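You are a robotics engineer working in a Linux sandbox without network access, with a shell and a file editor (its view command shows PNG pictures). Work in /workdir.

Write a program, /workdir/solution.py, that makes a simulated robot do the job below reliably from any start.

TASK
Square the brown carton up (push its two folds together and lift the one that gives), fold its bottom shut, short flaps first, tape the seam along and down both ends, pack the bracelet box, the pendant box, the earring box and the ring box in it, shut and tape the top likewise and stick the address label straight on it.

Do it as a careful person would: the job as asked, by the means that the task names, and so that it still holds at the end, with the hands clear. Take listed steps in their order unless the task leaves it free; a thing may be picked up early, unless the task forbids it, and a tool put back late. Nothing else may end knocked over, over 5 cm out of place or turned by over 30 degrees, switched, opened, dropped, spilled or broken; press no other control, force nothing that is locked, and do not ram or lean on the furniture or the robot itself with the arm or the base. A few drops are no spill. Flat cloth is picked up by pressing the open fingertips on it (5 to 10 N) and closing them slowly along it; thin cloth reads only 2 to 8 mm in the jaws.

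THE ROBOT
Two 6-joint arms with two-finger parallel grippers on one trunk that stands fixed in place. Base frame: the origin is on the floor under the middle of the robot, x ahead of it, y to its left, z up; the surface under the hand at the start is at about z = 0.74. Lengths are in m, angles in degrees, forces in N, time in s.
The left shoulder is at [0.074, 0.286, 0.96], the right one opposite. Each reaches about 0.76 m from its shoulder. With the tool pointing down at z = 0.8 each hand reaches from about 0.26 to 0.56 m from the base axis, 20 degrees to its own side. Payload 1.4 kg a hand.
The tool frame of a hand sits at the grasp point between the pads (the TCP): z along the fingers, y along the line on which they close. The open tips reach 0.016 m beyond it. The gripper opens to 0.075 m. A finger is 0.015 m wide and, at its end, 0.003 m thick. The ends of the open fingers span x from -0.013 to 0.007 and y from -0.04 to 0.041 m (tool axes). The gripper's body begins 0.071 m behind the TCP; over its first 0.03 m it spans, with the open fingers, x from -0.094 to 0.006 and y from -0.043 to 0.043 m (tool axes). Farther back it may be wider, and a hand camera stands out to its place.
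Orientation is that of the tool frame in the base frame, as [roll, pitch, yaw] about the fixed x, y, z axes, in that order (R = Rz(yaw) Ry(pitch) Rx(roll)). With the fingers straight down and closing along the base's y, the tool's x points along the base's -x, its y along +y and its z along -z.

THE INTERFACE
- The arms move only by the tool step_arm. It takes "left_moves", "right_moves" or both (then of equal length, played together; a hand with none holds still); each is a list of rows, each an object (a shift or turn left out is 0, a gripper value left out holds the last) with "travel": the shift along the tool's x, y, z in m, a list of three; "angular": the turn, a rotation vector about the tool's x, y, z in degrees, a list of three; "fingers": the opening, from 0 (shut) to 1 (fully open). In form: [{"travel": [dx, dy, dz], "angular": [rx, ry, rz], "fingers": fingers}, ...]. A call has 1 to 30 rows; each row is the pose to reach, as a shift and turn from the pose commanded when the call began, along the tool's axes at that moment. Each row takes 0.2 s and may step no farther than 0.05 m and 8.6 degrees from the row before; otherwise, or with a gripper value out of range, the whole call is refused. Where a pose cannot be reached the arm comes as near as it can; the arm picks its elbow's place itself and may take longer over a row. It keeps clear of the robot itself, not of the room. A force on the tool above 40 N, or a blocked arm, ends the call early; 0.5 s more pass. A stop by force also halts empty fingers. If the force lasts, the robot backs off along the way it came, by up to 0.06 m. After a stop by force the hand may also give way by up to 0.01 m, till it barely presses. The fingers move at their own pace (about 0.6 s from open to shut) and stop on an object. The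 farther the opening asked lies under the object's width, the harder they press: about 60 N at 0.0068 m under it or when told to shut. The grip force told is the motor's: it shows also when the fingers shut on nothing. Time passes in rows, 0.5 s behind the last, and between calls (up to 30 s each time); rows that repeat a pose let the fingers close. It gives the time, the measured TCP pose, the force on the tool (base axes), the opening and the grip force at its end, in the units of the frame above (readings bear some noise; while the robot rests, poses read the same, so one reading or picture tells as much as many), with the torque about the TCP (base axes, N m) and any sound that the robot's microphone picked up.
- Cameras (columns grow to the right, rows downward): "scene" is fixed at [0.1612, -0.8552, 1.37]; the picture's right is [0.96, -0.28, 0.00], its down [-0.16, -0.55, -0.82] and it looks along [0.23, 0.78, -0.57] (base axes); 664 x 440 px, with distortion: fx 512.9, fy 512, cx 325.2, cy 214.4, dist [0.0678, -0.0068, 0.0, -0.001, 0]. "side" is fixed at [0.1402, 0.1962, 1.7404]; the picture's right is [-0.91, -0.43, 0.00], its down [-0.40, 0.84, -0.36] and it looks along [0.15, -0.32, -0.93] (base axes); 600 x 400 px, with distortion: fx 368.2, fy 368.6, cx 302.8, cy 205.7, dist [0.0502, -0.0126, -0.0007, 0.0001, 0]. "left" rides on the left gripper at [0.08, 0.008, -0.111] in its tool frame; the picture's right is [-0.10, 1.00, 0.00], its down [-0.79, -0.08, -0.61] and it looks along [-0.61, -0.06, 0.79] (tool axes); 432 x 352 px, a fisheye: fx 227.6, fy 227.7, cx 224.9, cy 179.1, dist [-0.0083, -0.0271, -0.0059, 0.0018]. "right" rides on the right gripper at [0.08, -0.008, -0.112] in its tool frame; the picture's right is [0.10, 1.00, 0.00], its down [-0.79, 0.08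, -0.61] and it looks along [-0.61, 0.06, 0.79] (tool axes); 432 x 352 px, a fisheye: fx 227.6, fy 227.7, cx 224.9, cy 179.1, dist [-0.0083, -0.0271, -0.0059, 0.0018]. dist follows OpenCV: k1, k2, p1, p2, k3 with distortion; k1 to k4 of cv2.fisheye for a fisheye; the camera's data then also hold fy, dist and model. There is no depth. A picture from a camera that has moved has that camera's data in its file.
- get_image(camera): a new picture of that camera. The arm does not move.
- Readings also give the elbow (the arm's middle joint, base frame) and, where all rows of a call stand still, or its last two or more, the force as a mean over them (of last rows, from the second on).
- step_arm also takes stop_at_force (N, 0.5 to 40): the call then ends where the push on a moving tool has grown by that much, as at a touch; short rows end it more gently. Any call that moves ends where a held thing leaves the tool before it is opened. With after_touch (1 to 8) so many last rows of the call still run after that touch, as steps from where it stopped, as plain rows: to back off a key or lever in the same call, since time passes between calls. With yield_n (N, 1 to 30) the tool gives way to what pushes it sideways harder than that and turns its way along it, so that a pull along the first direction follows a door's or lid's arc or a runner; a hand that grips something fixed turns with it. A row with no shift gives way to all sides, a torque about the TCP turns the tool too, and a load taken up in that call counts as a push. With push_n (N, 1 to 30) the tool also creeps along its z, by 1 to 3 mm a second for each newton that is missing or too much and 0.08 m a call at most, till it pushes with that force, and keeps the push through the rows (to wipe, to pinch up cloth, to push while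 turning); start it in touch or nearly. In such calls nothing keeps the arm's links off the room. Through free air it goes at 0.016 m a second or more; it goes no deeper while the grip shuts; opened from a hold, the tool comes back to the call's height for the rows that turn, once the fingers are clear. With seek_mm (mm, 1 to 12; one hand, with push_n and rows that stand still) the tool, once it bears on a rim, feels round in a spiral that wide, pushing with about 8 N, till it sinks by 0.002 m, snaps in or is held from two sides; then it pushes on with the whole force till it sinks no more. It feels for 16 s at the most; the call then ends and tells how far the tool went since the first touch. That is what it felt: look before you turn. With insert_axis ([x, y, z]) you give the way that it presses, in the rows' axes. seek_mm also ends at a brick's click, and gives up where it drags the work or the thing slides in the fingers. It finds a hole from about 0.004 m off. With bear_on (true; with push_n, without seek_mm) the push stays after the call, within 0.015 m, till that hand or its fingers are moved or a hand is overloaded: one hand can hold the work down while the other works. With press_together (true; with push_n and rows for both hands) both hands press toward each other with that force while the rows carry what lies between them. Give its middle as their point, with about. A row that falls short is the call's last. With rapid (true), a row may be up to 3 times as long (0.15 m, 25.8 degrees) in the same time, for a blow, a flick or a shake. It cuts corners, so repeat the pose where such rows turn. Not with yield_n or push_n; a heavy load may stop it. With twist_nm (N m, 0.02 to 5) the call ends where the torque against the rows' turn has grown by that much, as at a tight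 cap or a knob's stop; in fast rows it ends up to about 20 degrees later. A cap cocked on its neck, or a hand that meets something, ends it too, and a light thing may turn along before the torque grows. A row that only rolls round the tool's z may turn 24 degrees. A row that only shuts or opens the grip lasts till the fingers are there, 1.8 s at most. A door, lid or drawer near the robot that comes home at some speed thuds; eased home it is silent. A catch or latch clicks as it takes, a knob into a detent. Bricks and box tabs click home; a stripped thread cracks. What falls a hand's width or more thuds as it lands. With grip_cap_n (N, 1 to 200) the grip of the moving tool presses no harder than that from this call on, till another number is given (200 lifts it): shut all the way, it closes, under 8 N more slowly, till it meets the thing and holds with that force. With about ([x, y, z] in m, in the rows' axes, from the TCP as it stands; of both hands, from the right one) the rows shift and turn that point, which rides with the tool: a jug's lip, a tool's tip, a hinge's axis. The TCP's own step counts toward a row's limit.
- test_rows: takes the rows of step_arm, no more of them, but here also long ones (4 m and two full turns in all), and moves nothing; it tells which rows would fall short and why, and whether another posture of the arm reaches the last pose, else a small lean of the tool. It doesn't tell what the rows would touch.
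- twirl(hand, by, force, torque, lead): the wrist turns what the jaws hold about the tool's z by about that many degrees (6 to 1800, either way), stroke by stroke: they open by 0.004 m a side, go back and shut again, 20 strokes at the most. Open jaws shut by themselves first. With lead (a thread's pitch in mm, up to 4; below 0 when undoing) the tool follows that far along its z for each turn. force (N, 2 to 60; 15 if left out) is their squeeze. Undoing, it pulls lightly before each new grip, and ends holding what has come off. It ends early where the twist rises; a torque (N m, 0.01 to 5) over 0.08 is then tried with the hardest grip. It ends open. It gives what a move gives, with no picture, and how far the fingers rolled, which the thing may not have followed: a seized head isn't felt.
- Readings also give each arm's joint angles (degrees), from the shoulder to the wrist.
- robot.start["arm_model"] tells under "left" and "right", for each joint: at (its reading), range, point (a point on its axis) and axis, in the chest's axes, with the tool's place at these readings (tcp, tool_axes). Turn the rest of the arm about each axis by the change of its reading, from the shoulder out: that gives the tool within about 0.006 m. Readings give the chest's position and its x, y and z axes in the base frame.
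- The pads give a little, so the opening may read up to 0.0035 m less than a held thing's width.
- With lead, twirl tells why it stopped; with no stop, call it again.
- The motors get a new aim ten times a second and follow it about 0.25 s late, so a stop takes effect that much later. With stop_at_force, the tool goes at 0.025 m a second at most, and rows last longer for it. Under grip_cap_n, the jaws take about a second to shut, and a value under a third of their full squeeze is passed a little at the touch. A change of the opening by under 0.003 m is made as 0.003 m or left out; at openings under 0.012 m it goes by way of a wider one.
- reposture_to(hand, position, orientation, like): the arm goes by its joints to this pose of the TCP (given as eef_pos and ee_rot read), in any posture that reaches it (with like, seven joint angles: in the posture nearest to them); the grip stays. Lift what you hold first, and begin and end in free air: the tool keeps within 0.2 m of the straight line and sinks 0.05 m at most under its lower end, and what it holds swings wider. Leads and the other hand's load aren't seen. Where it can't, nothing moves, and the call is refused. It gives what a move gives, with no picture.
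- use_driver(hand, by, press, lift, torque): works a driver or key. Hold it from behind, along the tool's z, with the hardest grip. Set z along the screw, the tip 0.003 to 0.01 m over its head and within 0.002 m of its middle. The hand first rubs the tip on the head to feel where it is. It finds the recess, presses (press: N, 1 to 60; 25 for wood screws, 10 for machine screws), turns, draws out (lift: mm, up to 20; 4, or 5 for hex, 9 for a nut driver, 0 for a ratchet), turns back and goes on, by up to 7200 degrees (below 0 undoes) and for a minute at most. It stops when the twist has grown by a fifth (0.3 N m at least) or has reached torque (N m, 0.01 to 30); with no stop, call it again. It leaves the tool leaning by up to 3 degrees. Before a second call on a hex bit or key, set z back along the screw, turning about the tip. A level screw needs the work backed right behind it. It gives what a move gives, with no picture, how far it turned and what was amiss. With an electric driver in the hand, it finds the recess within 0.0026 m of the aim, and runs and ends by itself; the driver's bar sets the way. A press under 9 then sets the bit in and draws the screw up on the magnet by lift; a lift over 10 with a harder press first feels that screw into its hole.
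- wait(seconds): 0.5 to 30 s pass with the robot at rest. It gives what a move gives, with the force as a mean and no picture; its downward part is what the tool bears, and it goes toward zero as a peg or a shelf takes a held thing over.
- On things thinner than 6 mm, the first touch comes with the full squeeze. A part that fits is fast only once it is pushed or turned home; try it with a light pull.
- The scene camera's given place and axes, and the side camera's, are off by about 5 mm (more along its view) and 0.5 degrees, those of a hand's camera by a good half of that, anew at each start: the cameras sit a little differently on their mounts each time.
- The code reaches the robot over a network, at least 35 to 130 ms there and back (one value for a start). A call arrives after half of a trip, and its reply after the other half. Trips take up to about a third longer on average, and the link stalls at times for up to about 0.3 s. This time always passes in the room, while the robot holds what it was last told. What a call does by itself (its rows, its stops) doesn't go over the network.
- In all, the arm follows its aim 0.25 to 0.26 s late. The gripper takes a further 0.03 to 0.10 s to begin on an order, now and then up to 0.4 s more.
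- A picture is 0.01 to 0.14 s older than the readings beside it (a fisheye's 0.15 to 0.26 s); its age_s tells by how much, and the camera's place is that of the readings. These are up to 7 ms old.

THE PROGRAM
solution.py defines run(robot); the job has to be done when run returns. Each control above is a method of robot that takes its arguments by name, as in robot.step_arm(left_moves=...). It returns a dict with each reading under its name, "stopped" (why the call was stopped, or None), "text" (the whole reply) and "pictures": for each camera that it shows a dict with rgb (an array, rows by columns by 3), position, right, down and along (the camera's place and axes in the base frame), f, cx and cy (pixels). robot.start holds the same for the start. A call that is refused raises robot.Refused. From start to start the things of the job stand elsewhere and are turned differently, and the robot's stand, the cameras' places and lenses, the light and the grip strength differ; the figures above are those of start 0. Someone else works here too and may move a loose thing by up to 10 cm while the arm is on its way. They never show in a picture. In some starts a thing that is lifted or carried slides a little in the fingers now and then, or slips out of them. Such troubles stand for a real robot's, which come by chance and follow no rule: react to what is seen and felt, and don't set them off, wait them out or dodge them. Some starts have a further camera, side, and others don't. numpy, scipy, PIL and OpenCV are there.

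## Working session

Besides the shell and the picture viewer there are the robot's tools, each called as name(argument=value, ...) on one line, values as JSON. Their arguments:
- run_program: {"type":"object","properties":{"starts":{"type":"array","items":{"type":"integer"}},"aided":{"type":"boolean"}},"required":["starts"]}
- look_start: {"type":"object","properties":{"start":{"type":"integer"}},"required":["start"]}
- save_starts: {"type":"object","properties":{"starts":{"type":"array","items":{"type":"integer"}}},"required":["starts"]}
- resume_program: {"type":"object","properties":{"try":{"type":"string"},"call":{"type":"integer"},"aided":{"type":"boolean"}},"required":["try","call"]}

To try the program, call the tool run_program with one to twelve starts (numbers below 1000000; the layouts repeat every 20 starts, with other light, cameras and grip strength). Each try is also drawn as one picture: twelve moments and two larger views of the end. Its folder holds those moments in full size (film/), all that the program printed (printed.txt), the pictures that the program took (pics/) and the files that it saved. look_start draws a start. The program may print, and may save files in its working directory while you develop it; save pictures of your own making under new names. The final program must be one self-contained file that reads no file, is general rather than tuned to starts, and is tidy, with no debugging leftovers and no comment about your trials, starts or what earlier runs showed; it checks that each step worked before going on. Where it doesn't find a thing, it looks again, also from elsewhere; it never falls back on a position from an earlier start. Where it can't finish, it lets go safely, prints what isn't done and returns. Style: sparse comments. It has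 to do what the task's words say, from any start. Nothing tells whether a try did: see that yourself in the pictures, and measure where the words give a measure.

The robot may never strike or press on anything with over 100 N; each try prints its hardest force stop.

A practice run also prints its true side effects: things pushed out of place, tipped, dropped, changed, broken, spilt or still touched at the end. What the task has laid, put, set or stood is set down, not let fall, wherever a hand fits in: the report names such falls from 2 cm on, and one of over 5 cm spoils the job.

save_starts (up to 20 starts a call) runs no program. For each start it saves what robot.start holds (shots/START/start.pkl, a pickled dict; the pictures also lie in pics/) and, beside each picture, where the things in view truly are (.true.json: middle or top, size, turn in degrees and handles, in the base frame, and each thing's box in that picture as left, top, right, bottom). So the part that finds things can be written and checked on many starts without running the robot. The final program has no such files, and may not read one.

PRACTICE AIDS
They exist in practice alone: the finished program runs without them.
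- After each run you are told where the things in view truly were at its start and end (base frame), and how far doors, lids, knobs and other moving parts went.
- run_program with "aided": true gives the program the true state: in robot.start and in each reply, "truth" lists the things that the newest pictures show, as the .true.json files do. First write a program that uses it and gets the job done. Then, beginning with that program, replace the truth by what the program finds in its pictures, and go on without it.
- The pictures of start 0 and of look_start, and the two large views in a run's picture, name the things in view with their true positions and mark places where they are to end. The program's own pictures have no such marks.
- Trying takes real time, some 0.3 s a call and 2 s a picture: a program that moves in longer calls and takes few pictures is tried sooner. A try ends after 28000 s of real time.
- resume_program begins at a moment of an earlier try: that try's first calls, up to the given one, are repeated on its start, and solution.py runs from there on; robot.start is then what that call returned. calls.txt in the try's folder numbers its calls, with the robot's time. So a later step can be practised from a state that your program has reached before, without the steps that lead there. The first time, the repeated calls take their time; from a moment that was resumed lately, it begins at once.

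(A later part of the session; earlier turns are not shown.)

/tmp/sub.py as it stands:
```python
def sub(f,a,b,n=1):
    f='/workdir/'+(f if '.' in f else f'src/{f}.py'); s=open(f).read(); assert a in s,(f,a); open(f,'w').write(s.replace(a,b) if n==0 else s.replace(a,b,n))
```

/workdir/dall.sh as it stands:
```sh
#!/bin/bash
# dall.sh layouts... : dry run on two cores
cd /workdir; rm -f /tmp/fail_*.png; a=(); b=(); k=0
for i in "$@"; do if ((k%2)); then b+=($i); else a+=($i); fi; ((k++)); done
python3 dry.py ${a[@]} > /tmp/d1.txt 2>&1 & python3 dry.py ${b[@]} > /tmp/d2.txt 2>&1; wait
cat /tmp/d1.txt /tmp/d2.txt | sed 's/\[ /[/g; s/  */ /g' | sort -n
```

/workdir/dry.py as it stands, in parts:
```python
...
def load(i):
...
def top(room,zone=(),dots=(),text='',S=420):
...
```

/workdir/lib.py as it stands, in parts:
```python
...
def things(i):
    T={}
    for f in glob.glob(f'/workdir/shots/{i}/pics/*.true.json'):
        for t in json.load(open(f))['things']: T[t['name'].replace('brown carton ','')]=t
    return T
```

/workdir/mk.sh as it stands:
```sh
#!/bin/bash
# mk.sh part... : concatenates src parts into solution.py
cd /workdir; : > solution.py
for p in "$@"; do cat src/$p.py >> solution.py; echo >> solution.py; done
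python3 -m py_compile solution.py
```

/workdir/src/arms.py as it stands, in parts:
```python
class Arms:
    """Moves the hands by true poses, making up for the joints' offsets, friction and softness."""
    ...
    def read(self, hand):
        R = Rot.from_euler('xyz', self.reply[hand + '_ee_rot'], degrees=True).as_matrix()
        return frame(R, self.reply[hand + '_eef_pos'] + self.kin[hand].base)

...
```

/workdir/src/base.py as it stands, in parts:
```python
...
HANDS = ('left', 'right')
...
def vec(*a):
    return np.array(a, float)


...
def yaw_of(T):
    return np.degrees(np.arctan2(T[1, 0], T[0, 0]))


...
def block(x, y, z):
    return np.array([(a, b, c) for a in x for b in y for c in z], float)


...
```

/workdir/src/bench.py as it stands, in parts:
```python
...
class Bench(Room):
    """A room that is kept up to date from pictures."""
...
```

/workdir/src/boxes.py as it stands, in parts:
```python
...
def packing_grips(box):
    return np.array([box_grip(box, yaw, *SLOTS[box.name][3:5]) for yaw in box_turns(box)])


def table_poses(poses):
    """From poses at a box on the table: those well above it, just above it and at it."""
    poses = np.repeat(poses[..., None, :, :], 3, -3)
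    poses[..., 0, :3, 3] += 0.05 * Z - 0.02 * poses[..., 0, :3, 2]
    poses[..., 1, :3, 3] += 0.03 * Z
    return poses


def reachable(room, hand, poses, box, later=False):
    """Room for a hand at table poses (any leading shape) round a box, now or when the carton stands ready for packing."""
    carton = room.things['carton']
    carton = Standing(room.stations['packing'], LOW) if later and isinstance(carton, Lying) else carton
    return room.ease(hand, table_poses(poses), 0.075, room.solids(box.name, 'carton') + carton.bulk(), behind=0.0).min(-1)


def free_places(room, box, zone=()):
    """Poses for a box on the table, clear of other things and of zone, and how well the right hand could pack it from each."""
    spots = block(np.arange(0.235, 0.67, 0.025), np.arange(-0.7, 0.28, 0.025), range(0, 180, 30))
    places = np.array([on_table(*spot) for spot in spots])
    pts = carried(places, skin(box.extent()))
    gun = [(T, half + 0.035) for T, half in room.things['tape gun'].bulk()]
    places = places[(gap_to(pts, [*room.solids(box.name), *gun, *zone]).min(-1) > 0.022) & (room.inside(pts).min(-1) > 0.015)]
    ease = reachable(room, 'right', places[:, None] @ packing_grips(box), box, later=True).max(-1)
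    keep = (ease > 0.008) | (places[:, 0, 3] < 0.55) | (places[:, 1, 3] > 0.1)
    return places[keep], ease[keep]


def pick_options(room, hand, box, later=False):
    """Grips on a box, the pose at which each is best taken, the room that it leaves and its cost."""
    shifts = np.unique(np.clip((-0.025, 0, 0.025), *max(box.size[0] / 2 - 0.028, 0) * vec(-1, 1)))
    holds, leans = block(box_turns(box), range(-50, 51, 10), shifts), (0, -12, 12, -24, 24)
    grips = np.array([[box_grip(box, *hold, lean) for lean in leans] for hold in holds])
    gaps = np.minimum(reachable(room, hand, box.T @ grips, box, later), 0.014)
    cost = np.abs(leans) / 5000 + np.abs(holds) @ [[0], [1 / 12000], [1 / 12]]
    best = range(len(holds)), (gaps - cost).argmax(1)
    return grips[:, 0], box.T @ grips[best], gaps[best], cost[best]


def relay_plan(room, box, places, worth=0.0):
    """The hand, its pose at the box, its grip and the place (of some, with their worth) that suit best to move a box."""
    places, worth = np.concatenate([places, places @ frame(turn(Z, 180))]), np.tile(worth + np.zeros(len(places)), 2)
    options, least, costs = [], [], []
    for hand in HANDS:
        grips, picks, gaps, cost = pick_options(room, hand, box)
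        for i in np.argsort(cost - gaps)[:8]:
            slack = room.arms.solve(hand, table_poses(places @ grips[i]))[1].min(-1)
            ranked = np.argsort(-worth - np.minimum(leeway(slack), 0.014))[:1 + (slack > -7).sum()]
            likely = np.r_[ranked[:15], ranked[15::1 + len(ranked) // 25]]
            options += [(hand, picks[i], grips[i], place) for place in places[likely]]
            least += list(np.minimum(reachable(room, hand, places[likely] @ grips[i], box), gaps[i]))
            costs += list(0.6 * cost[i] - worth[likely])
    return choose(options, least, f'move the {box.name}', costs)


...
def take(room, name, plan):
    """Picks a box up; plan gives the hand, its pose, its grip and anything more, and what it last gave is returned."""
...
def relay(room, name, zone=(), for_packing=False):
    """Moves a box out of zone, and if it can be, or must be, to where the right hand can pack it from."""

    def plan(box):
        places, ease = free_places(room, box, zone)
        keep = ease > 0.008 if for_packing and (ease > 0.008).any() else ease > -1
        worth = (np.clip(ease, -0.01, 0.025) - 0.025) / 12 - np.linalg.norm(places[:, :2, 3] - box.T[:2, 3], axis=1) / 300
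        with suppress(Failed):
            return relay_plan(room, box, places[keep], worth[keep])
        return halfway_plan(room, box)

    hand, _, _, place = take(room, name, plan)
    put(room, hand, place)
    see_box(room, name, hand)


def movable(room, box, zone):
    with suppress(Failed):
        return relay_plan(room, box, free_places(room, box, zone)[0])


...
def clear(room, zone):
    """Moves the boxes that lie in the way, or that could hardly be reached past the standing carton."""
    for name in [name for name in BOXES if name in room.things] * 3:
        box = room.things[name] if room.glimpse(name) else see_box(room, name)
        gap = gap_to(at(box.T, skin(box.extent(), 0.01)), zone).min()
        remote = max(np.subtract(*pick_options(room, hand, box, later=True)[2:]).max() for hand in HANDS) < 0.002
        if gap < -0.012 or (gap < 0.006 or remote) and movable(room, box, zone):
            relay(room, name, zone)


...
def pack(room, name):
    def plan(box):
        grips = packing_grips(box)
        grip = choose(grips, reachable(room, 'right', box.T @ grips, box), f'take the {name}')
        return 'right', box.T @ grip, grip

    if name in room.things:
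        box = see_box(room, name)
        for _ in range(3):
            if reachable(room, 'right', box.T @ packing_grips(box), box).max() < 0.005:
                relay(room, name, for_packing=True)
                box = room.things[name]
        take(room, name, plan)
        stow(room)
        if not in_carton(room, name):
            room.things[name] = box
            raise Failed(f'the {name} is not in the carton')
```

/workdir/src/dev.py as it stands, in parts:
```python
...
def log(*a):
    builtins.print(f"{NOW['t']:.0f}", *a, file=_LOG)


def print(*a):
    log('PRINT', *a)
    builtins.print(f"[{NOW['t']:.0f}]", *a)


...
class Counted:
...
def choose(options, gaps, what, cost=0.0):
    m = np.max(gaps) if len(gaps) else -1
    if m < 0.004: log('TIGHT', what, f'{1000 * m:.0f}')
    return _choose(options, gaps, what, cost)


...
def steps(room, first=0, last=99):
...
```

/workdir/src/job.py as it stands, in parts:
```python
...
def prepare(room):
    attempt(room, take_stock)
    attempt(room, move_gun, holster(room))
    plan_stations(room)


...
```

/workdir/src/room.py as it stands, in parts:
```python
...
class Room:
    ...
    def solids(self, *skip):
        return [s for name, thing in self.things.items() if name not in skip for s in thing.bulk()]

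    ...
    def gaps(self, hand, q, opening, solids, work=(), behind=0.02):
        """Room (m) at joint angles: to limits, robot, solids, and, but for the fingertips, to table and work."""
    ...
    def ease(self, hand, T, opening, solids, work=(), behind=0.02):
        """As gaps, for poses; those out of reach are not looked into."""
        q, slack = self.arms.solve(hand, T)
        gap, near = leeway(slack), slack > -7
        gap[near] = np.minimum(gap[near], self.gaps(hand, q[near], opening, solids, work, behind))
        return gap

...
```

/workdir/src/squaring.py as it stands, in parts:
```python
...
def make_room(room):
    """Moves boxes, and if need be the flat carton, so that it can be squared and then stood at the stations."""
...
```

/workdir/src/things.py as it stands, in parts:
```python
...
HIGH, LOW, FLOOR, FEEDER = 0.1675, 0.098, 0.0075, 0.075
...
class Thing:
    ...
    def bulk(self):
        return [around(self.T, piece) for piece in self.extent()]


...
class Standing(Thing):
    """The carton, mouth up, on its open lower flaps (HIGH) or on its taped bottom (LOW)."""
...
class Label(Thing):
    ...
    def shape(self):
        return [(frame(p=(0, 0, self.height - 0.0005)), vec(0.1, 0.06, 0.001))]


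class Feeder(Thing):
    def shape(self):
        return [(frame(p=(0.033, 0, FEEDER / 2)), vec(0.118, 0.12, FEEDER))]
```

resume_program(try="076_start37", call=459, aided=true)

```text
start 37: the program ran to its end; ended at 874 s after 85 calls; force stops 0; side effects: none; picture: runs/079_start37/film.png
truly, at the start (base frame, m): brown carton middle [0.468, -0.131, 0.742], turned -91.0 degrees; bracelet box middle [0.666, -0.05, 0.753], turned 44.0 degrees; brown carton inside top [0.426, -0.131, 0.813], turned -91.0 degrees; pendant box middle [0.543, 0.116, 0.755], turned 130.0 degrees; earring box middle [0.398, 0.126, 0.754], turned -22.0 degrees; ring box middle [0.356, 0.236, 0.759], turned -83.0 degrees; address label middle [0.639, 0.101, 0.815], turned -88.0 degrees; brown carton left bottom flap middle [0.389, -0.1, 0.748], turned to 0.0 degrees (shut 90.0, open 0.0); brown carton front bottom flap middle [0.384, -0.13, 0.742], turned to 0.0 degrees (shut 90.0, open 0.0); brown carton back bottom flap middle [0.382, -0.27, 0.751], turned to 0.0 degrees (shut 90.0, open 0.0); brown carton left wall middle [0.469, -0.101, 0.748], turned to 2.0 degrees (shut 90.0, open 0.0); care box middle [0.475, 0.455, 0.755], turned -90.0 degrees; brown carton back wall middle [0.466, -0.271, 0.751], turned to 178.0 degrees (shut 90.0, open 0.0); brown carton left top flap middle [0.549, -0.103, 0.748], turned to 0.0 degrees (shut 90.0, open 0.0); brown carton front top flap middle [0.552, -0.133, 0.742], turned to 0.0 degrees (shut 90.0, open 0.0); brown carton back top flap middle [0.55, -0.273, 0.751], turned to 0.0 degrees (shut 90.0, open 0.0)
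truly, at the end (base frame, m): brown carton middle [0.471, -0.116, 0.79], turned -65.0 degrees; bracelet box middle [0.433, -0.103, 0.76], turned 115.0 degrees; brown carton inside top [0.407, -0.146, 0.748], turned -65.0 degrees; pendant box middle [0.543, 0.116, 0.755], turned 130.0 degrees; earring box middle [0.398, 0.126, 0.754], turned -22.0 degrees; ring box middle [0.356, 0.236, 0.759], turned -83.0 degrees; address label middle [0.639, 0.101, 0.815], turned -88.0 degrees; brown carton back top flap middle [0.344, -0.183, 0.874], turned to -0.8 degrees (shut 90.0, open 0.0); brown carton front top flap middle [0.471, -0.116, 0.874], turned to 1.3 degrees (shut 90.0, open 0.0); brown carton left top flap middle [0.364, -0.057, 0.87], turned to -0.0 degrees (shut 90.0, open 0.0); brown carton right top flap middle [0.452, -0.241, 0.87], turned to 0.0 degrees (shut 90.0, open 0.0); brown carton back wall middle [0.344, -0.183, 0.79], turned to 92.8 degrees (shut 90.0, open 0.0); brown carton left wall middle [0.364, -0.057, 0.79], turned to 87.2 degrees (shut 90.0, open 0.0); brown carton right wall middle [0.451, -0.241, 0.79], turned to 87.2 degrees (shut 90.0, open 0.0); brown carton left bottom flap middle [0.381, -0.089, 0.746], turned to 89.8 degrees (shut 90.0, open 0.0); brown carton back bottom flap middle [0.377, -0.167, 0.742], turned to 90.2 degrees (shut 90.0, open 0.0)
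truly, parts that move: brown carton left bottom flap turns from 90 (shut) to 0 (open) degrees: 0 at the start, 0 to 90 on the way, 89.8 at the end; brown carton front bottom flap turns from 90 (shut) to 0 (open) degrees: 0 at the start, 0 to 90.1 on the way, 90 at the end; brown carton back bottom flap turns from 90 (shut) to 0 (open) degrees: 0 at the start, 0 to 90.3 on the way, 90.2 at the end; brown carton left wall turns from 90 (shut) to 0 (open) degrees: 2 at the start, 2 to 87.2 on the way, 87.2 at the end; brown carton back wall turns from 90 (shut) to 0 (open) degrees: 178 at the start, 92.8 to 178 on the way, 92.8 at the end; brown carton left top flap turns from 90 (shut) to 0 (open) degrees: 0 at the start, 0 to 0 on the way, -0 at the end; brown carton front top flap turns from 90 (shut) to 0 (open) degrees: 0 at the start, -2.7 to 2 on the way, 1.3 at the end; brown carton back top flap turns from 90 (shut) to 0 (open) degrees: 0 at the start, -2.6 to 1.1 on the way, -0.8 at the end
[872] DONE 5
```

```bash
cd /workdir; grep -E " mv [0-9]+ tip_over|see" runs/079_start37/log.txt | sed 's/ w5.*K/ K/; s/ sk8.*//' | cut -c1-130 | head -20; sleep 150; cat /tmp/fz.txt | cut -c1-300
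```

```text
762   mv 461 tip_over r(408,-214,209) lag(-1,-2,-3) 0.9d F[1,-1,2] K(442,-170,119) yaw-40 up(0,-90)
763   mv 462 tip_over r(409,-211,211) lag(-0,2,-1) 0.6d F[-6,-1,-2] K(442,-170,119) yaw-40 up(0,-90)
763  see tip_over cart St(442,-172) -40 [87, 84, 90, 84, 90] s0.88 c0.90 d1.3 ERR(0,2) -0.1 K(442,-170,119) yaw-40 up(0,-90)
764   mv 465 tip_over r(407,-213,197) lag(-1,0,0) 0.3d F[0,0,3] K(442,-170,119) yaw-40 up(0,-90)
766   mv 466 tip_over r(406,-212,183) lag(-3,0,1) 0.7d F[2,0,15] K(445,-167,119) yaw-40 up(0,-90)
767   mv 467 tip_over r(390,-233,183) lag(0,3,-1) 1.0d F[7,2,6] K(432,-183,127) yaw-40 up(0,-83)
769   mv 468 tip_over r(367,-257,179) lag(-2,2,-2) 0.4d F[5,0,6] K(416,-202,135) yaw-40 up(-0,-72)
770   mv 469 tip_over r(349,-279,170) lag(-4,0,-3) 1.0d F[5,-1,5] K(401,-220,138) yaw-40 up(-0,-62)
772   mv 470 tip_over r(335,-292,159) lag(-6,3,-6) 1.5d F[6,-1,1] K(387,-234,137) yaw-41 up(-0,-52)
772   mv 471 tip_over r(327,-304,154) lag(-4,1,-2) 1.1d F[6,-2,0] K(373,-251,132) yaw-40 up(0,-42)
774   mv 472 tip_over r(330,-303,133) lag(-4,0,-3) 1.2d F[0,1,3] K(378,-244,74) yaw-42 up(0,0)
775   mv 473 tip_over r(327,-306,104) lag(-4,1,-2) 1.1d F[0,1,3] K(378,-244,74) yaw-42 up(0,0)
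777   mv 474 tip_over r(307,-339,133) lag(3,-2,1) 0.7d F[2,2,-5] K(378,-244,74) yaw-42 up(0,0)
780   mv 475 tip_over r(348,-400,429) lag(-2,1,7) 1.5d F[-1,0,-6] K(378,-244,74) yaw-42 up(0,0)
780  see tip_over cart Ly(377,-242) 138 [93] s0.96 c0.91 d2.4 ERR(-1,1) -0.0 K(378,-244,74) yaw-42 up(0,-0)
780  see stand_up cart Ly(377,-242) 138 [93] s0.96 c0.91 d2.4 ERR(-1,1) -0.1 K(378,-244,74) yaw-42 up(0,-0)
787  see stand_up cart Ly(382,-246) 138 [93] s0.87 c0.80 d1.3 ERR(-7,4) -0.2 K(378,-244,74) yaw-42 up(-0,-0)
803  see stand_up cart St(408,-146) -65 [93, 0, -1, 3, 2] s0.95 c0.91 d2.5 ERR(1,-0) 0.1 K(409,-146,50) yaw-65 up(-0,90)
803  see pack brac Bo(483,221) 59  s0.95 c0.77 d3.0 ERR(3,3) 0.0 z0.753 tilt0
812  see take brac Bo(487,231) 59  s0.91 c0.76 d1.4 ERR(-1,-7) 0.2 z0.753 tilt0
105 [0.46 -0.12] sim 947s cpu 10s
107 [0.34 -0.14] sim 589s cpu 20s [move the earring box -6] [move the earring box -5] <pack: there is no room to move the earring box@relay_plan> [move the earring box -7] FAILED pack the earring box
111 [0.42 -0.17] sim 1026s cpu 18s !step:r-5
114 [0.33 -0.2 ] sim 966s cpu 18s
115 [0.37 -0.06] sim 969s cpu 22s !step:r-4
116 [0.36 -0.17] sim 964s cpu 17s !step:r-6
119 [0.45 -0.12] sim 932s cpu 10s
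200 [0.32 -0.18] sim 971s cpu 20s !step:r-12
201 [0.48 -0.1 ] sim 966s cpu 20s
203 [0.35 -0.16] sim 1025s cpu 20s !step:r-8
204 [0.36 -0.13] sim 1013s cpu 15s [fold a flap -0] !step:r-4
206 [0.46 -0.02] sim 1012s cpu 19s
207 [0.34 -0.14] sim 1006s cpu 21s [move the earring box -6] [move the earring box -4] <pack: there is no room to move the earring box@relay_plan> [move the earring box -5]
208 [0.42 -0.17] sim 1033s cpu 17s
209 [0.38 -0.04] sim 1022s cpu 21s [move the bracelet box -3]
210 [0.34 -0.16] sim 942s cpu 16s
211 [0.42 -0.17] sim 1047s cpu 17s
212 [0.4 -0.07] sim 970s cpu 21s
213 [0.32 -0.07] sim 1044s cpu 20s [move the tape gun 1]
214 [0.33 -0.2 ] sim 969s cpu 17s !step:r-4
215 [0.37 -0.06] sim 968s cpu 20s
216 [0.36 -0.17] sim 966s cpu 17s [fold a flap 0]
218 [0.37 -0.05] sim 974s cpu 19s !step:r-11
219 [0.45 -0.12] sim 941s cpu 10s [fold a flap -1]
```

```bash
cd /workdir; python3 - <<'E'
exec(open('/tmp/sub.py').read())
sub('boxes','''def reachable(room, hand, poses, box, later=False):
    """Room for a hand at table poses (any leading shape) round a box, now or when the carton stands ready for packing."""
    carton = room.things['carton']
    carton = Standing(room.stations['packing'], LOW) if later and isinstance(carton, Lying) else carton
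    return room.ease(hand, table_poses(poses), 0.075, room.solids(box.name, 'carton') + carton.bulk(), behind=0.0).min(-1)
''','''def reachable(room, hand, poses, box):
    """Room for a hand at table poses (any leading shape) round a box."""
    return room.ease(hand, table_poses(poses), 0.075, room.solids(box.name), behind=0.0).min(-1)


def at_packing(room):
    """The room as it will be when the carton stands ready for packing."""
    later = copy(room)
    if isinstance(room.things['carton'], Lying):
        later.things = {**room.things, 'carton': Standing(room.stations['packing'], LOW)}
    return later


def packing_room(room, box, places):
    return reachable(at_packing(room), 'right', places[..., None, :, :] @ packing_grips(box), box).max(-1)
''')
sub('boxes',"reachable(room, 'right', places[:, None] @ packing_grips(box), box, later=True).max(-1)","packing_room(room, box, places)")
sub('boxes',"def pick_options(room, hand, box, later=False):","def pick_options(room, hand, box):")
sub('boxes',"box.T @ grips, box, later), 0.014)","box.T @ grips, box), 0.014)")
sub('boxes','''    """The hand, its pose at the box, its grip and the place (of some, with their worth) that suit best to move a box."""''','''    """The best hand, pose, grip and place (of some, with their worth) to move a box, and the room that they leave."""''')
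sub('boxes','''    options, least, costs = [], [], []''','''    options, costs = [], []''')
sub('boxes','''            options += [(hand, picks[i], grips[i], place) for place in places[likely]]
            least += list(np.minimum(reachable(room, hand, places[likely] @ grips[i], box), gaps[i]))
''','''            least = np.minimum(reachable(room, hand, places[likely] @ grips[i], box), gaps[i])
            options += [(hand, picks[i], grips[i], place, gap) for place, gap in zip(places[likely], least)]
''')
sub('boxes',"choose(options, least, f'move","choose(options, [option[-1] for option in options], f'move")
sub('boxes',"    hand, _, _, place = take(room, name, plan)","    hand, _, _, place, _ = take(room, name, plan)")
sub('boxes','''def movable(room, box, zone):
    with suppress(Failed):
        return relay_plan(room, box, free_places(room, box, zone)[0])
''','''def moving_room(room, box, zone=()):
    with suppress(Failed):
        return relay_plan(room, box, free_places(room, box, zone)[0])[-1]
    return -1
''')
sub('boxes','''        remote = max(np.subtract(*pick_options(room, hand, box, later=True)[2:]).max() for hand in HANDS) < 0.002
        if gap < -0.012 or (gap < 0.006 or remote) and movable(room, box, zone):
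''','''        behind = box.T[0, 3] > 0.45 and packing_room(room, box, box.T) < 0.01
        if gap < -0.012 or (gap < 0.006 or behind and moving_room(at_packing(room), box) < 0.008) and moving_room(room, box, zone) > -1:
''')
sub('boxes',"            if reachable(room, 'right', box.T @ packing_grips(box), box).max() < 0.005:","            if packing_room(room, box, box.T) < 0.005:")
E
./dall.sh 107 207 7 307 407 306 -v 2>&1 | sed 's/\[[a-z ]* [0-9][0-9]*\] //g' | cut -c1-600
```

```text
7 [0.34 -0.14] sim 595s cpu 16s tap>37,-58,8 bra>43,18,-150 car>45,-20,-100 bra>26,-0,-120 pen>26,2,-120 [move the earring box -6] <pack: there is no room to move the earring box@relay_plan> FAILED pack the earring box
107 [0.34 -0.14] sim 589s cpu 16s tap>39,-57,7 bra>44,18,-151 car>45,-20,-100 bra>26,0,-119 pen>26,2,-119 [move the earring box -5] <pack: there is no room to move the earring box@relay_plan> [move the earring box -6] [move the earring box -7] FAILED pack the earring box
207 [0.34 -0.14] sim 1006s cpu 18s [move the earring box -4] <pack: there is no room to move the earring box@relay_plan> [move the earring box -5]
306 [0.46 -0.02] sim 1018s cpu 18s [move the earring box 1]
307 [0.34 -0.14] sim 1016s cpu 19s [move the earring box -5] <pack: there is no room to move the earring box@relay_plan> [move the earring box -4] [move the earring box -2]
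407 [0.34 -0.14] sim 1013s cpu 19s tap>39,-58,8 bra>44,18,-150 car>46,-20,-100 bra>26,-0,-119 pen>26,2,-119 [move the earring box -4] <pack: there is no room to move the earring box@relay_plan> [move the earring box -6] [move the earring box -3] ear>29,0,-121 tap>41,-46,5
```

```bash
cd /workdir; cat > /tmp/t7.py <<'E'
import sys; sys.argv=sys.argv[:1]
__name__='x'; exec(open('/workdir/dry.py').read())
room=load(7); take_stock=lambda r:None; prepare(room)
b=room.things['earring box']; print({n:(t.T[:2,3].round(3),round(yaw_of(t.T))) for n,t in room.things.items()}, room.middle)
def rep(r,zone,t):
    print(t,[ (h,pick_options(r,h,b)[2].max().round(4)) for h in HANDS], moving_room(r,b,zone), len(free_places(r,b,zone)[0]))
_c=clear
def clear(r,zone):
    rep(r,zone,'before'); rep(at_packing(r),(),'later'); _c(r,zone); rep(r,zone,'after')
    cv2.imwrite('/workdir/v/a.png',top(r,zone,free_places(r,b,zone)[0][:,:3,3],S=500)) if r.things['carton'].T[0,3]<0.4 else 0
make_room(room)
E
python3 /tmp/t7.py
```

```text
{'carton': (array([ 0.34 , -0.139]), -98), 'label': (array([0.5  , 0.055]), -1), 'feeder': (array([0.5  , 0.055]), -1), 'bracelet box': (array([ 0.544, -0.09 ]), -156), 'pendant box': (array([0.288, 0.217]), -84), 'earring box': (array([0.422, 0.039]), -83), 'ring box': (array([0.311, 0.108]), -140), 'tape gun': (array([ 0.369, -0.576]), 8)} [ 0.38 -0.17]
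before [('left', np.float64(-0.0055)), ('right', np.float64(-0.0057))] -1 204
later [('left', np.float64(-0.0055)), ('right', np.float64(-0.0069))] -1 794
after [('left', np.float64(-0.0055)), ('right', np.float64(-0.0057))] -1 49
before [('left', np.float64(-0.0055)), ('right', np.float64(-0.0057))] -1 75
later [('left', np.float64(-0.0055)), ('right', np.float64(-0.0069))] -1 655
after [('left', np.float64(-0.0055)), ('right', np.float64(-0.0057))] -1 75
```

View /workdir/v/a.png

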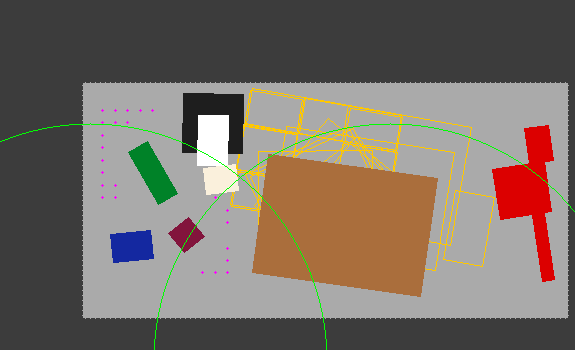

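```bash
cd /workdir; python3 - <<'E'
exec(open('/tmp/sub.py').read())
sub('things','''vec(0.1, 0.06, 0.001))]
''','''vec(0.1, 0.06, 0.001))]

    def extent(self):
        return [block((-0.05, 0.05), (-0.03, 0.03), self.height + vec(-0.01, 0.002))]
''')
sub('boxes',"(0, -12, 12, -24, 24)","(0, -12, 12, -24, 24, -33, 33)")
sub('boxes',"        behind = box.T[0, 3] > 0.45 and","        behind = box.T[0, 3] > 0.38 and")
E
./dall.sh 7 107 207 307 1 6 2>&1 | cut -c1-600
```

```text
1 [0.48 -0.1 ] sim 968s cpu 23s tap>49,-53,25 ear>34,-48,90 car>48,-11,-105 bra>61,-27,60 pen>36,15,120 rin>36,17,-60 tap>49,-43,15
6 [0.46 -0.02] sim 1018s cpu 22s tap>46,-49,25 [move the earring box 1] ear>36,28,90 car>46,-8,-90 bra>46,5,-30 pen>43,7,150 ear>43,7,150 rin>33,17,90 tap>50,-37,5
7 [0.34 -0.14] sim 1001s cpu 21s tap>37,-58,8 bra>43,18,-150 [move the earring box -4] [move the earring box 1] ear>24,5,-60 car>45,-20,-100 bra>26,-25,-90 pen>24,18,150 tap>41,-46,3
107 [0.34 -0.14] sim 999s cpu 20s [move the earring box -4] [move the earring box 1] [fold a flap 0]
207 [0.34 -0.14] sim 995s cpu 19s [move the earring box -4] [move the earring box 1]
307 [0.34 -0.14] sim 998s cpu 19s [move the earring box -4] [move the earring box 1]
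```

```bash
cd /workdir; cat > src/x.py <<'E'
RESCUE = False


def run(robot):
    faulthandler.dump_traceback_later(6000, exit=True)
    start = dict(robot.start)
    if round(start['left_eef_pos'][0] * 1e4) % 2:
        start['pictures'] = {k: v for k, v in start['pictures'].items() if k != 'side'}
    log('cameras', list(start['pictures']))
    steps(Bench(Arms(Counted(robot, start))))
E
cp src/x.py src/x_batch.py; ./mk.sh $(cat PARTS) dev x; (./dall.sh $(seq 300 319) $(seq 400 419) $(seq 500 503) > /tmp/fz.txt 2>&1 &)
```

```text
(no output)
```

run_program(starts=[21,22,23,25,27,29,31,32,34,36,38,39], aided=true)

```text
start 21: the program ran to its end; ended at 760 s after 443 calls; force stops 0; side effects: none; picture: runs/080_start21/film.png
truly, at the start (base frame, m): brown carton middle [0.479, -0.097, 0.742], turned -118.0 degrees; bracelet box middle [0.665, -0.213, 0.753], turned 64.0 degrees; brown carton inside top [0.442, -0.077, 0.813], turned -118.0 degrees; pendant box middle [0.36, 0.153, 0.755], turned 131.0 degrees; earring box middle [0.668, -0.007, 0.754], turned 151.0 degrees; ring box middle [0.441, 0.302, 0.759], turned 41.0 degrees; address label middle [0.598, 0.128, 0.815], turned -79.0 degrees; brown carton back bottom flap middle [0.34, -0.181, 0.751], turned to 0.0 degrees (shut 90.0, open 0.0); brown carton back wall middle [0.414, -0.22, 0.751], turned to 178.0 degrees (shut 90.0, open 0.0); brown carton front bottom flap middle [0.405, -0.057, 0.742], turned to 0.0 degrees (shut 90.0, open 0.0); brown carton back top flap middle [0.488, -0.26, 0.751], turned to 0.0 degrees (shut 90.0, open 0.0); brown carton left bottom flap middle [0.423, -0.033, 0.748], turned to 0.0 degrees (shut 90.0, open 0.0); brown carton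 left wall middle [0.493, -0.07, 0.748], turned to 2.0 degrees (shut 90.0, open 0.0); brown carton front top flap middle [0.553, -0.136, 0.742], turned to 0.0 degrees (shut 90.0, open 0.0); brown carton left top flap middle [0.564, -0.108, 0.748], turned to 0.0 degrees (shut 90.0, open 0.0); red tape gun middle [0.493, -0.435, 0.769], turned 16.0 degrees
truly, at the end (base frame, m): brown carton middle [0.476, -0.126, 0.742], turned -109.0 degrees; bracelet box middle [0.665, -0.213, 0.753], turned 64.0 degrees; brown carton inside top [0.436, -0.113, 0.813], turned -109.0 degrees; pendant box middle [0.36, 0.153, 0.755], turned 131.0 degrees; earring box middle [0.668, -0.007, 0.754], turned 151.0 degrees; ring box middle [0.441, 0.302, 0.759], turned 41.0 degrees; address label middle [0.598, 0.128, 0.815], turned -79.0 degrees; care box middle [0.475, 0.505, 0.755], turned -90.0 degrees; red tape gun middle [0.495, -0.533, 0.769], turned 25.0 degrees; brown carton right wall middle [0.421, -0.287, 0.744], turned to 2.0 degrees (shut 90.0, open 0.0); brown carton back wall middle [0.43, -0.259, 0.751], turned to 178.0 degrees (shut 90.0, open 0.0); brown carton right bottom flap middle [0.345, -0.261, 0.744], turned to 0.0 degrees (shut 90.0, open 0.0); brown carton back bottom flap middle [0.351, -0.231, 0.751], turned to 0.0 degrees (shut 90.0, open 0.0); brown carton back top flap middle [0.51, -0.286, 0.751], turned to 0.0 degrees (shut 90.0, open 0.0)
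truly, parts that move: brown carton back bottom flap turns from 90 (shut) to 0 (open) degrees: 0 at the start, 0 to 0 on the way, 0 at the end; brown carton back wall turns from 90 (shut) to 0 (open) degrees: 178 at the start, 178 to 178 on the way, 178 at the end; brown carton front bottom flap turns from 90 (shut) to 0 (open) degrees: 0 at the start, 0 to 0.1 on the way, 0.1 at the end; brown carton back top flap turns from 90 (shut) to 0 (open) degrees: 0 at the start, 0 to 0 on the way, 0 at the end; brown carton left bottom flap turns from 90 (shut) to 0 (open) degrees: 0 at the start, 0 to 0 on the way, 0 at the end; brown carton left wall turns from 90 (shut) to 0 (open) degrees: 2 at the start, 2 to 2 on the way, 2 at the end; brown carton front top flap turns from 90 (shut) to 0 (open) degrees: 0 at the start, 0 to 0.1 on the way, 0.1 at the end; brown carton left top flap turns from 90 (shut) to 0 (open) degrees: 0 at the start, 0 to 0 on the way, 0 at the end
[383] square: the earring box does not stay where it was seen
[566] square: the earring box does not stay where it was seen
[750] square: the earring box does not stay where it was seen
[758] STOPPED in square the carton up - the earring box does not stay where it was seen

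start 22: the program ran to its end; ended at 1418 s after 880 calls; force stops 0; side effects: none; picture: runs/080_start22/film.png
truly, at the start (base frame, m): brown carton middle [0.318, -0.079, 0.742], turned -108.0 degrees; bracelet box middle [0.496, -0.176, 0.753], turned 27.0 degrees; brown carton inside top [0.278, -0.066, 0.813], turned -108.0 degrees; pendant box middle [0.208, 0.223, 0.755], turned -54.0 degrees; earring box middle [0.356, 0.223, 0.754], turned -62.0 degrees; ring box middle [0.274, 0.103, 0.759], turned -108.0 degrees; address label middle [0.485, 0.142, 0.815], turned -94.0 degrees; brown carton back top flap middle [0.354, -0.238, 0.751], turned to 0.0 degrees (shut 90.0, open 0.0); brown carton back wall middle [0.275, -0.212, 0.751], turned to 178.0 degrees (shut 90.0, open 0.0); brown carton front top flap middle [0.397, -0.105, 0.742], turned to 0.0 degrees (shut 90.0, open 0.0); brown carton left top flap middle [0.403, -0.075, 0.748], turned to 0.0 degrees (shut 90.0, open 0.0); brown carton left wall middle [0.327, -0.05, 0.748], turned to 2.0 degrees (shut 90.0, open 0.0); brown carton back bottom flap middle [0.195, -0.186, 0.751], turned to 0.0 degrees (shut 90.0, open 0.0); brown carton front bottom flap middle [0.238, -0.053, 0.742], turned to 0.0 degrees (shut 90.0, open 0.0); brown carton left bottom flap middle [0.251, -0.026, 0.748], turned to 0.0 degrees (shut 90.0, open 0.0); label feeder middle [0.518, 0.14, 0.777], turned -94.0 degrees
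truly, at the end (base frame, m): brown carton middle [0.45, -0.127, 0.79], turned -42.0 degrees; bracelet box middle [0.408, -0.135, 0.76], turned -42.0 degrees; brown carton inside top [0.402, -0.18, 0.748], turned -42.0 degrees; earring box middle [0.427, -0.223, 0.761], turned -138.0 degrees; ring box middle [0.475, -0.195, 0.766], turned 39.0 degrees; address label middle [0.427, -0.161, 0.84], turned -130.0 degrees; care box middle [0.325, 0.505, 0.755], turned -90.0 degrees; brown carton back top flap middle [0.38, -0.208, 0.838], turned to 89.5 degrees (shut 90.0, open 0.0); brown carton right top flap middle [0.452, -0.225, 0.834], turned to 90.0 degrees (shut 90.0, open 0.0); label feeder middle [0.518, 0.14, 0.777], turned -93.0 degrees; red tape gun middle [0.363, -0.457, 0.769], turned 14.0 degrees; brown carton back wall middle [0.356, -0.235, 0.79], turned to 90.8 degrees (shut 90.0, open 0.0); brown carton front top flap middle [0.426, -0.153, 0.838], turned to 90.3 degrees (shut 90.0, open 0.0); brown carton right wall middle [0.479, -0.249, 0.79], turned to 89.2 degrees (shut 90.0, open 0.0); brown carton left top flap middle [0.354, -0.136, 0.834], turned to 90.0 degrees (shut 90.0, open 0.0)
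truly, parts that move: brown carton back top flap turns from 90 (shut) to 0 (open) degrees: 0 at the start, -2.6 to 90.1 on the way, 89.5 at the end; brown carton back wall turns from 90 (shut) to 0 (open) degrees: 178 at the start, 45 to 178 on the way, 90.8 at the end; brown carton front top flap turns from 90 (shut) to 0 (open) degrees: 0 at the start, -1 to 90.3 on the way, 90.3 at the end; brown carton left top flap turns from 90 (shut) to 0 (open) degrees: 0 at the start, 0 to 135.1 on the way, 90 at the end; brown carton left wall turns from 90 (shut) to 0 (open) degrees: 2 at the start, 2 to 135 on the way, 89.2 at the end; brown carton back bottom flap turns from 90 (shut) to 0 (open) degrees: 0 at the start, -1.5 to 90.3 on the way, 90 at the end; brown carton front bottom flap turns from 90 (shut) to 0 (open) degrees: 0 at the start, -1.5 to 90.1 on the way, 90 at the end; brown carton left bottom flap turns from 90 (shut) to 0 (open) degrees: 0 at the start, 0 to 133.9 on the way, 89.7 at the end
[1012] fold_pair: the short flaps do not go in
[1417] DONE 12

start 23: the program ran to its end; ended at 1361 s after 864 calls; force stops 0; side effects: none; picture: runs/080_start23/film.png
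truly, at the start (base frame, m): brown carton middle [0.355, -0.157, 0.742], turned -97.0 degrees; bracelet box middle [0.587, -0.077, 0.753], turned -92.0 degrees; brown carton inside top [0.313, -0.152, 0.813], turned -97.0 degrees; pendant box middle [0.275, 0.18, 0.755], turned 67.0 degrees; earring box middle [0.352, 0.04, 0.754], turned -28.0 degrees; ring box middle [0.262, 0.01, 0.759], turned -89.0 degrees; address label middle [0.529, 0.102, 0.815], turned -71.0 degrees; care box middle [0.375, 0.455, 0.755], turned -90.0 degrees; brown carton back wall middle [0.338, -0.296, 0.751], turned to 178.0 degrees (shut 90.0, open 0.0); brown carton back bottom flap middle [0.255, -0.285, 0.751], turned to 0.0 degrees (shut 90.0, open 0.0); brown carton front bottom flap middle [0.272, -0.147, 0.742], turned to 0.0 degrees (shut 90.0, open 0.0); brown carton left wall middle [0.359, -0.127, 0.748], turned to 2.0 degrees (shut 90.0, open 0.0); brown carton back top flap middle [0.421, -0.306, 0.751], turned to 0.0 degrees (shut 90.0, open 0.0); brown carton left bottom flap middle [0.279, -0.117, 0.748], turned to 0.0 degrees (shut 90.0, open 0.0); brown carton front top flap middle [0.438, -0.167, 0.742], turned to 0.0 degrees (shut 90.0, open 0.0); brown carton left top flap middle [0.438, -0.137, 0.748], turned to 0.0 degrees (shut 90.0, open 0.0)
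truly, at the end (base frame, m): brown carton middle [0.445, -0.113, 0.79], turned -41.0 degrees; address label middle [0.421, -0.145, 0.84], turned -133.0 degrees; care box middle [0.375, 0.455, 0.755], turned -90.0 degrees; brown carton back top flap middle [0.374, -0.194, 0.838], turned to 89.6 degrees (shut 90.0, open 0.0); brown carton right top flap middle [0.448, -0.21, 0.834], turned to 90.0 degrees (shut 90.0, open 0.0); label feeder middle [0.56, 0.112, 0.777], turned -71.0 degrees; brown carton back wall middle [0.35, -0.221, 0.79], turned to 89.7 degrees (shut 90.0, open 0.0); red tape gun middle [0.419, -0.501, 0.769], turned 3.0 degrees; brown carton front top flap middle [0.422, -0.14, 0.838], turned to 90.3 degrees (shut 90.0, open 0.0); brown carton left top flap middle [0.348, -0.124, 0.834], turned to 90.0 degrees (shut 90.0, open 0.0); brown carton right wall middle [0.475, -0.234, 0.79], turned to 90.3 degrees (shut 90.0, open 0.0)
truly, parts that move: brown carton back wall turns from 90 (shut) to 0 (open) degrees: 178 at the start, 45 to 178 on the way, 89.7 at the end; brown carton back bottom flap turns from 90 (shut) to 0 (open) degrees: 0 at the start, -2.5 to 90.3 on the way, 90 at the end; brown carton front bottom flap turns from 90 (shut) to 0 (open) degrees: 0 at the start, -3.3 to 90 on the way, 89.9 at the end; brown carton left wall turns from 90 (shut) to 0 (open) degrees: 2 at the start, 2 to 135 on the way, 90.3 at the end; brown carton back top flap turns from 90 (shut) to 0 (open) degrees: 0 at the start, -2.1 to 90.1 on the way, 89.6 at the end; brown carton left bottom flap turns from 90 (shut) to 0 (open) degrees: 0 at the start, -1.7 to 135.4 on the way, 89.7 at the end; brown carton front top flap turns from 90 (shut) to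 0 (open) degrees: 0 at the start, -0.8 to 90.3 on the way, 90.3 at the end; brown carton left top flap turns from 90 (shut) to 0 (open) degrees: 0 at the start, 0 to 128.3 on the way, 90 at the end
[876] pack: the ring box was missed
[1360] DONE 12

start 25: the program ran to its end; ended at 522 s after 323 calls; force stops 0; side effects: none; picture: runs/080_start25/film.png
truly, at the start (base frame, m): brown carton middle [0.461, -0.123, 0.742], turned -81.0 degrees; bracelet box middle [0.66, -0.25, 0.753], turned -96.0 degrees; brown carton inside top [0.419, -0.13, 0.813], turned -81.0 degrees; pendant box middle [0.452, 0.223, 0.755], turned -17.0 degrees; earring box middle [0.46, 0.118, 0.754], turned 123.0 degrees; ring box middle [0.354, 0.093, 0.759], turned -120.0 degrees; address label middle [0.619, 0.126, 0.815], turned -60.0 degrees; brown carton left bottom flap middle [0.377, -0.106, 0.748], turned to 0.0 degrees (shut 90.0, open 0.0); brown carton front bottom flap middle [0.378, -0.136, 0.742], turned to 0.0 degrees (shut 90.0, open 0.0); care box middle [0.475, 0.455, 0.755], turned -90.0 degrees; brown carton left wall middle [0.456, -0.093, 0.748], turned to 2.0 degrees (shut 90.0, open 0.0); brown carton back bottom flap middle [0.401, -0.274, 0.751], turned to 0.0 degrees (shut 90.0, open 0.0); brown carton right bottom flap middle [0.409, -0.303, 0.744], turned to -0.0 degrees (shut 90.0, open 0.0); brown carton back wall middle [0.483, -0.261, 0.751], turned to 178.0 degrees (shut 90.0, open 0.0); brown carton left top flap middle [0.535, -0.08, 0.748], turned to 0.0 degrees (shut 90.0, open 0.0); brown carton right wall middle [0.488, -0.291, 0.744], turned to 2.0 degrees (shut 90.0, open 0.0)
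truly, at the end (base frame, m): brown carton middle [0.393, -0.119, 0.859], turned -60.0 degrees; bracelet box middle [0.66, -0.25, 0.753], turned -96.0 degrees; brown carton inside top [0.455, -0.084, 0.901], turned -60.0 degrees; pendant box middle [0.452, 0.223, 0.755], turned -17.0 degrees; earring box middle [0.46, 0.118, 0.754], turned 123.0 degrees; ring box middle [0.354, 0.093, 0.759], turned -120.0 degrees; address label middle [0.619, 0.126, 0.815], turned -60.0 degrees; care box middle [0.475, 0.455, 0.755], turned -90.0 degrees; brown carton left wall middle [0.405, 0.005, 0.859], turned to 89.9 degrees (shut 90.0, open 0.0); brown carton left bottom flap middle [0.423, -0.026, 0.906], turned to 85.3 degrees (shut 90.0, open 0.0); brown carton left top flap middle [0.405, 0.005, 0.779], turned to -0.0 degrees (shut 90.0, open 0.0)
truly, parts that move: brown carton left bottom flap turns from 90 (shut) to 0 (open) degrees: 0 at the start, -2.6 to 129.1 on the way, 85.3 at the end; brown carton front bottom flap turns from 90 (shut) to 0 (open) degrees: 0 at the start, -1.8 to 77.6 on the way, 37.7 at the end; brown carton left wall turns from 90 (shut) to 0 (open) degrees: 2 at the start, 2 to 135 on the way, 89.9 at the end; brown carton back bottom flap turns from 90 (shut) to 0 (open) degrees: 0 at the start, -2.2 to 80.5 on the way, 37 at the end; brown carton right bottom flap turns from 90 (shut) to 0 (open) degrees: -0 at the start, -0.1 to 149.6 on the way, 90.1 at the end; brown carton back wall turns from 90 (shut) to 0 (open) degrees: 178 at the start, 45 to 178 on the way, 90.1 at the end; brown carton left top flap turns from 90 (shut) to 0 (open) degrees: 0 at the start, 0 to 0 on the way, -0 at the end; brown carton right wall turns from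 90 (shut) to 0 (open) degrees: 2 at the start, 2 to 135 on the way, 89.9 at the end
[445] tape: the tape does not take
[500] tape: stopped in row 8 (right hand): the held thing left the tool; the commanded pose is now the measured one
[513] tape: there is no room to take the tape gun
[521] STOPPED in tape the bottom - there is no room to take the tape gun

start 27: the program ran to its end; ended at 231 s after 155 calls; force stops 2, the hardest at 40 N; side effects: none; picture: runs/080_start27/film.png
truly, at the start (base frame, m): brown carton middle [0.339, -0.139, 0.742], turned -98.0 degrees; bracelet box middle [0.544, -0.09, 0.753], turned -156.0 degrees; brown carton inside top [0.298, -0.133, 0.813], turned -98.0 degrees; pendant box middle [0.288, 0.217, 0.755], turned -174.0 degrees; earring box middle [0.422, 0.039, 0.754], turned -173.0 degrees; ring box middle [0.311, 0.108, 0.759], turned -140.0 degrees; address label middle [0.501, 0.055, 0.815], turned -90.0 degrees; brown carton left wall middle [0.344, -0.109, 0.748], turned to 2.0 degrees (shut 90.0, open 0.0); brown carton back wall middle [0.32, -0.278, 0.751], turned to 178.0 degrees (shut 90.0, open 0.0); brown carton front top flap middle [0.422, -0.151, 0.742], turned to 0.0 degrees (shut 90.0, open 0.0); brown carton left top flap middle [0.423, -0.121, 0.748], turned to 0.0 degrees (shut 90.0, open 0.0); brown carton back top flap middle [0.403, -0.289, 0.751], turned to 0.0 degrees (shut 90.0, open 0.0); brown carton front bottom flap middle [0.256, -0.128, 0.742], turned to 0.0 degrees (shut 90.0, open 0.0); brown carton left bottom flap middle [0.264, -0.098, 0.748], turned to 0.0 degrees (shut 90.0, open 0.0); brown carton back bottom flap middle [0.237, -0.266, 0.751],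 turned to 0.0 degrees (shut 90.0, open 0.0); care box middle [0.375, 0.455, 0.755], turned -90.0 degrees
truly, at the end (base frame, m): brown carton middle [0.339, -0.139, 0.742], turned -98.0 degrees; bracelet box middle [0.41, 0.163, 0.753], turned -151.0 degrees; brown carton inside top [0.298, -0.133, 0.813], turned -98.0 degrees; pendant box middle [0.288, 0.217, 0.755], turned -174.0 degrees; earring box middle [0.427, 0.039, 0.754], turned -174.0 degrees; ring box middle [0.311, 0.108, 0.759], turned -140.0 degrees; address label middle [0.501, 0.054, 0.815], turned -90.0 degrees; care box middle [0.375, 0.455, 0.755], turned -90.0 degrees; red tape gun middle [0.362, -0.567, 0.769], turned 8.0 degrees; brown carton right top flap middle [0.395, -0.319, 0.744], turned to -0.0 degrees (shut 90.0, open 0.0); brown carton back top flap middle [0.403, -0.289, 0.751], turned to 0.0 degrees (shut 90.0, open 0.0); brown carton right wall middle [0.316, -0.308, 0.744], turned to 2.0 degrees (shut 90.0, open 0.0); brown carton back wall middle [0.32, -0.278, 0.751], turned to 178.0 degrees (shut 90.0, open 0.0); brown carton right bottom flap middle [0.237, -0.296, 0.744], turned to -0.0 degrees (shut 90.0, open 0.0)
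truly, parts that move: brown carton left wall turns from 90 (shut) to 0 (open) degrees: 2 at the start, 2 to 2 on the way, 2 at the end; brown carton back wall turns from 90 (shut) to 0 (open) degrees: 178 at the start, 178 to 178 on the way, 178 at the end; brown carton front top flap turns from 90 (shut) to 0 (open) degrees: 0 at the start, 0 to 0 on the way, 0 at the end; brown carton left top flap turns from 90 (shut) to 0 (open) degrees: 0 at the start, 0 to 0 on the way, 0 at the end; brown carton back top flap turns from 90 (shut) to 0 (open) degrees: 0 at the start, 0 to 0 on the way, 0 at the end; brown carton front bottom flap turns from 90 (shut) to 0 (open) degrees: 0 at the start, 0 to 0 on the way, 0 at the end; brown carton left bottom flap turns from 90 (shut) to 0 (open) degrees: 0 at the start, 0 to 0 on the way, 0 at the end; brown carton back bottom flap turns from 90 (shut) to 0 (open) degrees: 0 at the start, 0 to 0 on the way, 0 at the end
[146] square: the earring box was missed
[179] square: stopped in row 4 (right hand): the force on the tool passed its limit at 40 N (the readings are from after the stop); the commanded pose is now the measured one
[213] square: stopped in row 3 (right hand): the force on the tool passed its limit at 40 N (the readings are from after the stop); the commanded pose is now the measured one
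[230] STOPPED in square the carton up - stopped in row 3 (right hand): the force on the tool passed its limit at 40 N (the readings are from after the stop); the commanded pose is now the measured one

start 29: the program ran to its end; ended at 197 s after 125 calls; force stops 0; side effects: none; picture: runs/080_start29/film.png
truly, at the start (base frame, m): bracelet box middle [0.537, -0.121, 0.753], turned -98.0 degrees; brown carton inside top [0.34, -0.037, 0.813], turned -99.0 degrees; pendant box middle [0.326, 0.285, 0.755], turned -139.0 degrees; earring box middle [0.567, -0.006, 0.754], turned -116.0 degrees; ring box middle [0.275, 0.166, 0.759], turned -162.0 degrees; address label middle [0.478, 0.196, 0.815], turned -88.0 degrees; brown carton front bottom flap middle [0.299, -0.031, 0.742], turned to 0.0 degrees (shut 90.0, open 0.0); brown carton left bottom flap middle [0.307, -0.002, 0.748], turned to 0.0 degrees (shut 90.0, open 0.0); brown carton back bottom flap middle [0.278, -0.169, 0.751], turned to 0.0 degrees (shut 90.0, open 0.0); brown carton left wall middle [0.386, -0.014, 0.748], turned to 2.0 degrees (shut 90.0, open 0.0); brown carton back wall middle [0.361, -0.182, 0.751], turned to 178.0 degrees (shut 90.0, open 0.0); brown carton right bottom flap middle [0.278, -0.2, 0.744], turned to -0.0 degrees (shut 90.0, open 0.0); brown carton right wall middle [0.357, -0.212, 0.744], turned to 2.0 degrees (shut 90.0, open 0.0); brown carton front top flap middle [0.465, -0.056, 0.742], turned to 0.0 degrees (shut 90.0, open 0.0); brown carton left top flap middle [0.465, -0.026, 0.748], turned to 0.0 degrees (shut 90.0, open 0.0); brown carton back top flap middle [0.444, -0.194, 0.751], turned to 0.0 degrees (shut 90.0, open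 0.0)
truly, at the end (base frame, m): bracelet box middle [0.566, -0.214, 0.753], turned -106.0 degrees; brown carton inside top [0.34, -0.037, 0.813], turned -99.0 degrees; pendant box middle [0.326, 0.285, 0.755], turned -139.0 degrees; earring box middle [0.567, -0.006, 0.754], turned -116.0 degrees; ring box middle [0.275, 0.166, 0.759], turned -162.0 degrees; address label middle [0.478, 0.196, 0.815], turned -88.0 degrees; care box middle [0.375, 0.555, 0.755], turned -90.0 degrees; label feeder middle [0.511, 0.198, 0.777], turned -88.0 degrees; red tape gun middle [0.384, -0.444, 0.769], turned 24.0 degrees; brown carton left bottom flap middle [0.307, -0.002, 0.748], turned to 0.0 degrees (shut 90.0, open 0.0)
truly, parts that move: brown carton front bottom flap turns from 90 (shut) to 0 (open) degrees: 0 at the start, 0 to 0 on the way, 0 at the end; brown carton left bottom flap turns from 90 (shut) to 0 (open) degrees: 0 at the start, 0 to 0 on the way, 0 at the end; brown carton back bottom flap turns from 90 (shut) to 0 (open) degrees: 0 at the start, 0 to 0 on the way, 0 at the end; brown carton left wall turns from 90 (shut) to 0 (open) degrees: 2 at the start, 2 to 2 on the way, 2 at the end; brown carton back wall turns from 90 (shut) to 0 (open) degrees: 178 at the start, 178 to 178 on the way, 178 at the end; brown carton right bottom flap turns from 90 (shut) to 0 (open) degrees: -0 at the start, -0 to -0 on the way, -0 at the end; brown carton right wall turns from 90 (shut) to 0 (open) degrees: 2 at the start, 2 to 2 on the way, 2 at the end; brown carton front top flap turns from 90 (shut) to 0 (open) degrees: 0 at the start, 0 to 0 on the way, 0 at the end
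[116] square: the bracelet box was missed
[144] square: there is no room to move the bracelet box
[181] square: the bracelet box was missed
[196] STOPPED in square the carton up - the bracelet box was missed

start 31: the program ran to its end; ended at 1614 s after 1030 calls; force stops 0; side effects: none; picture: runs/080_start31/film.png
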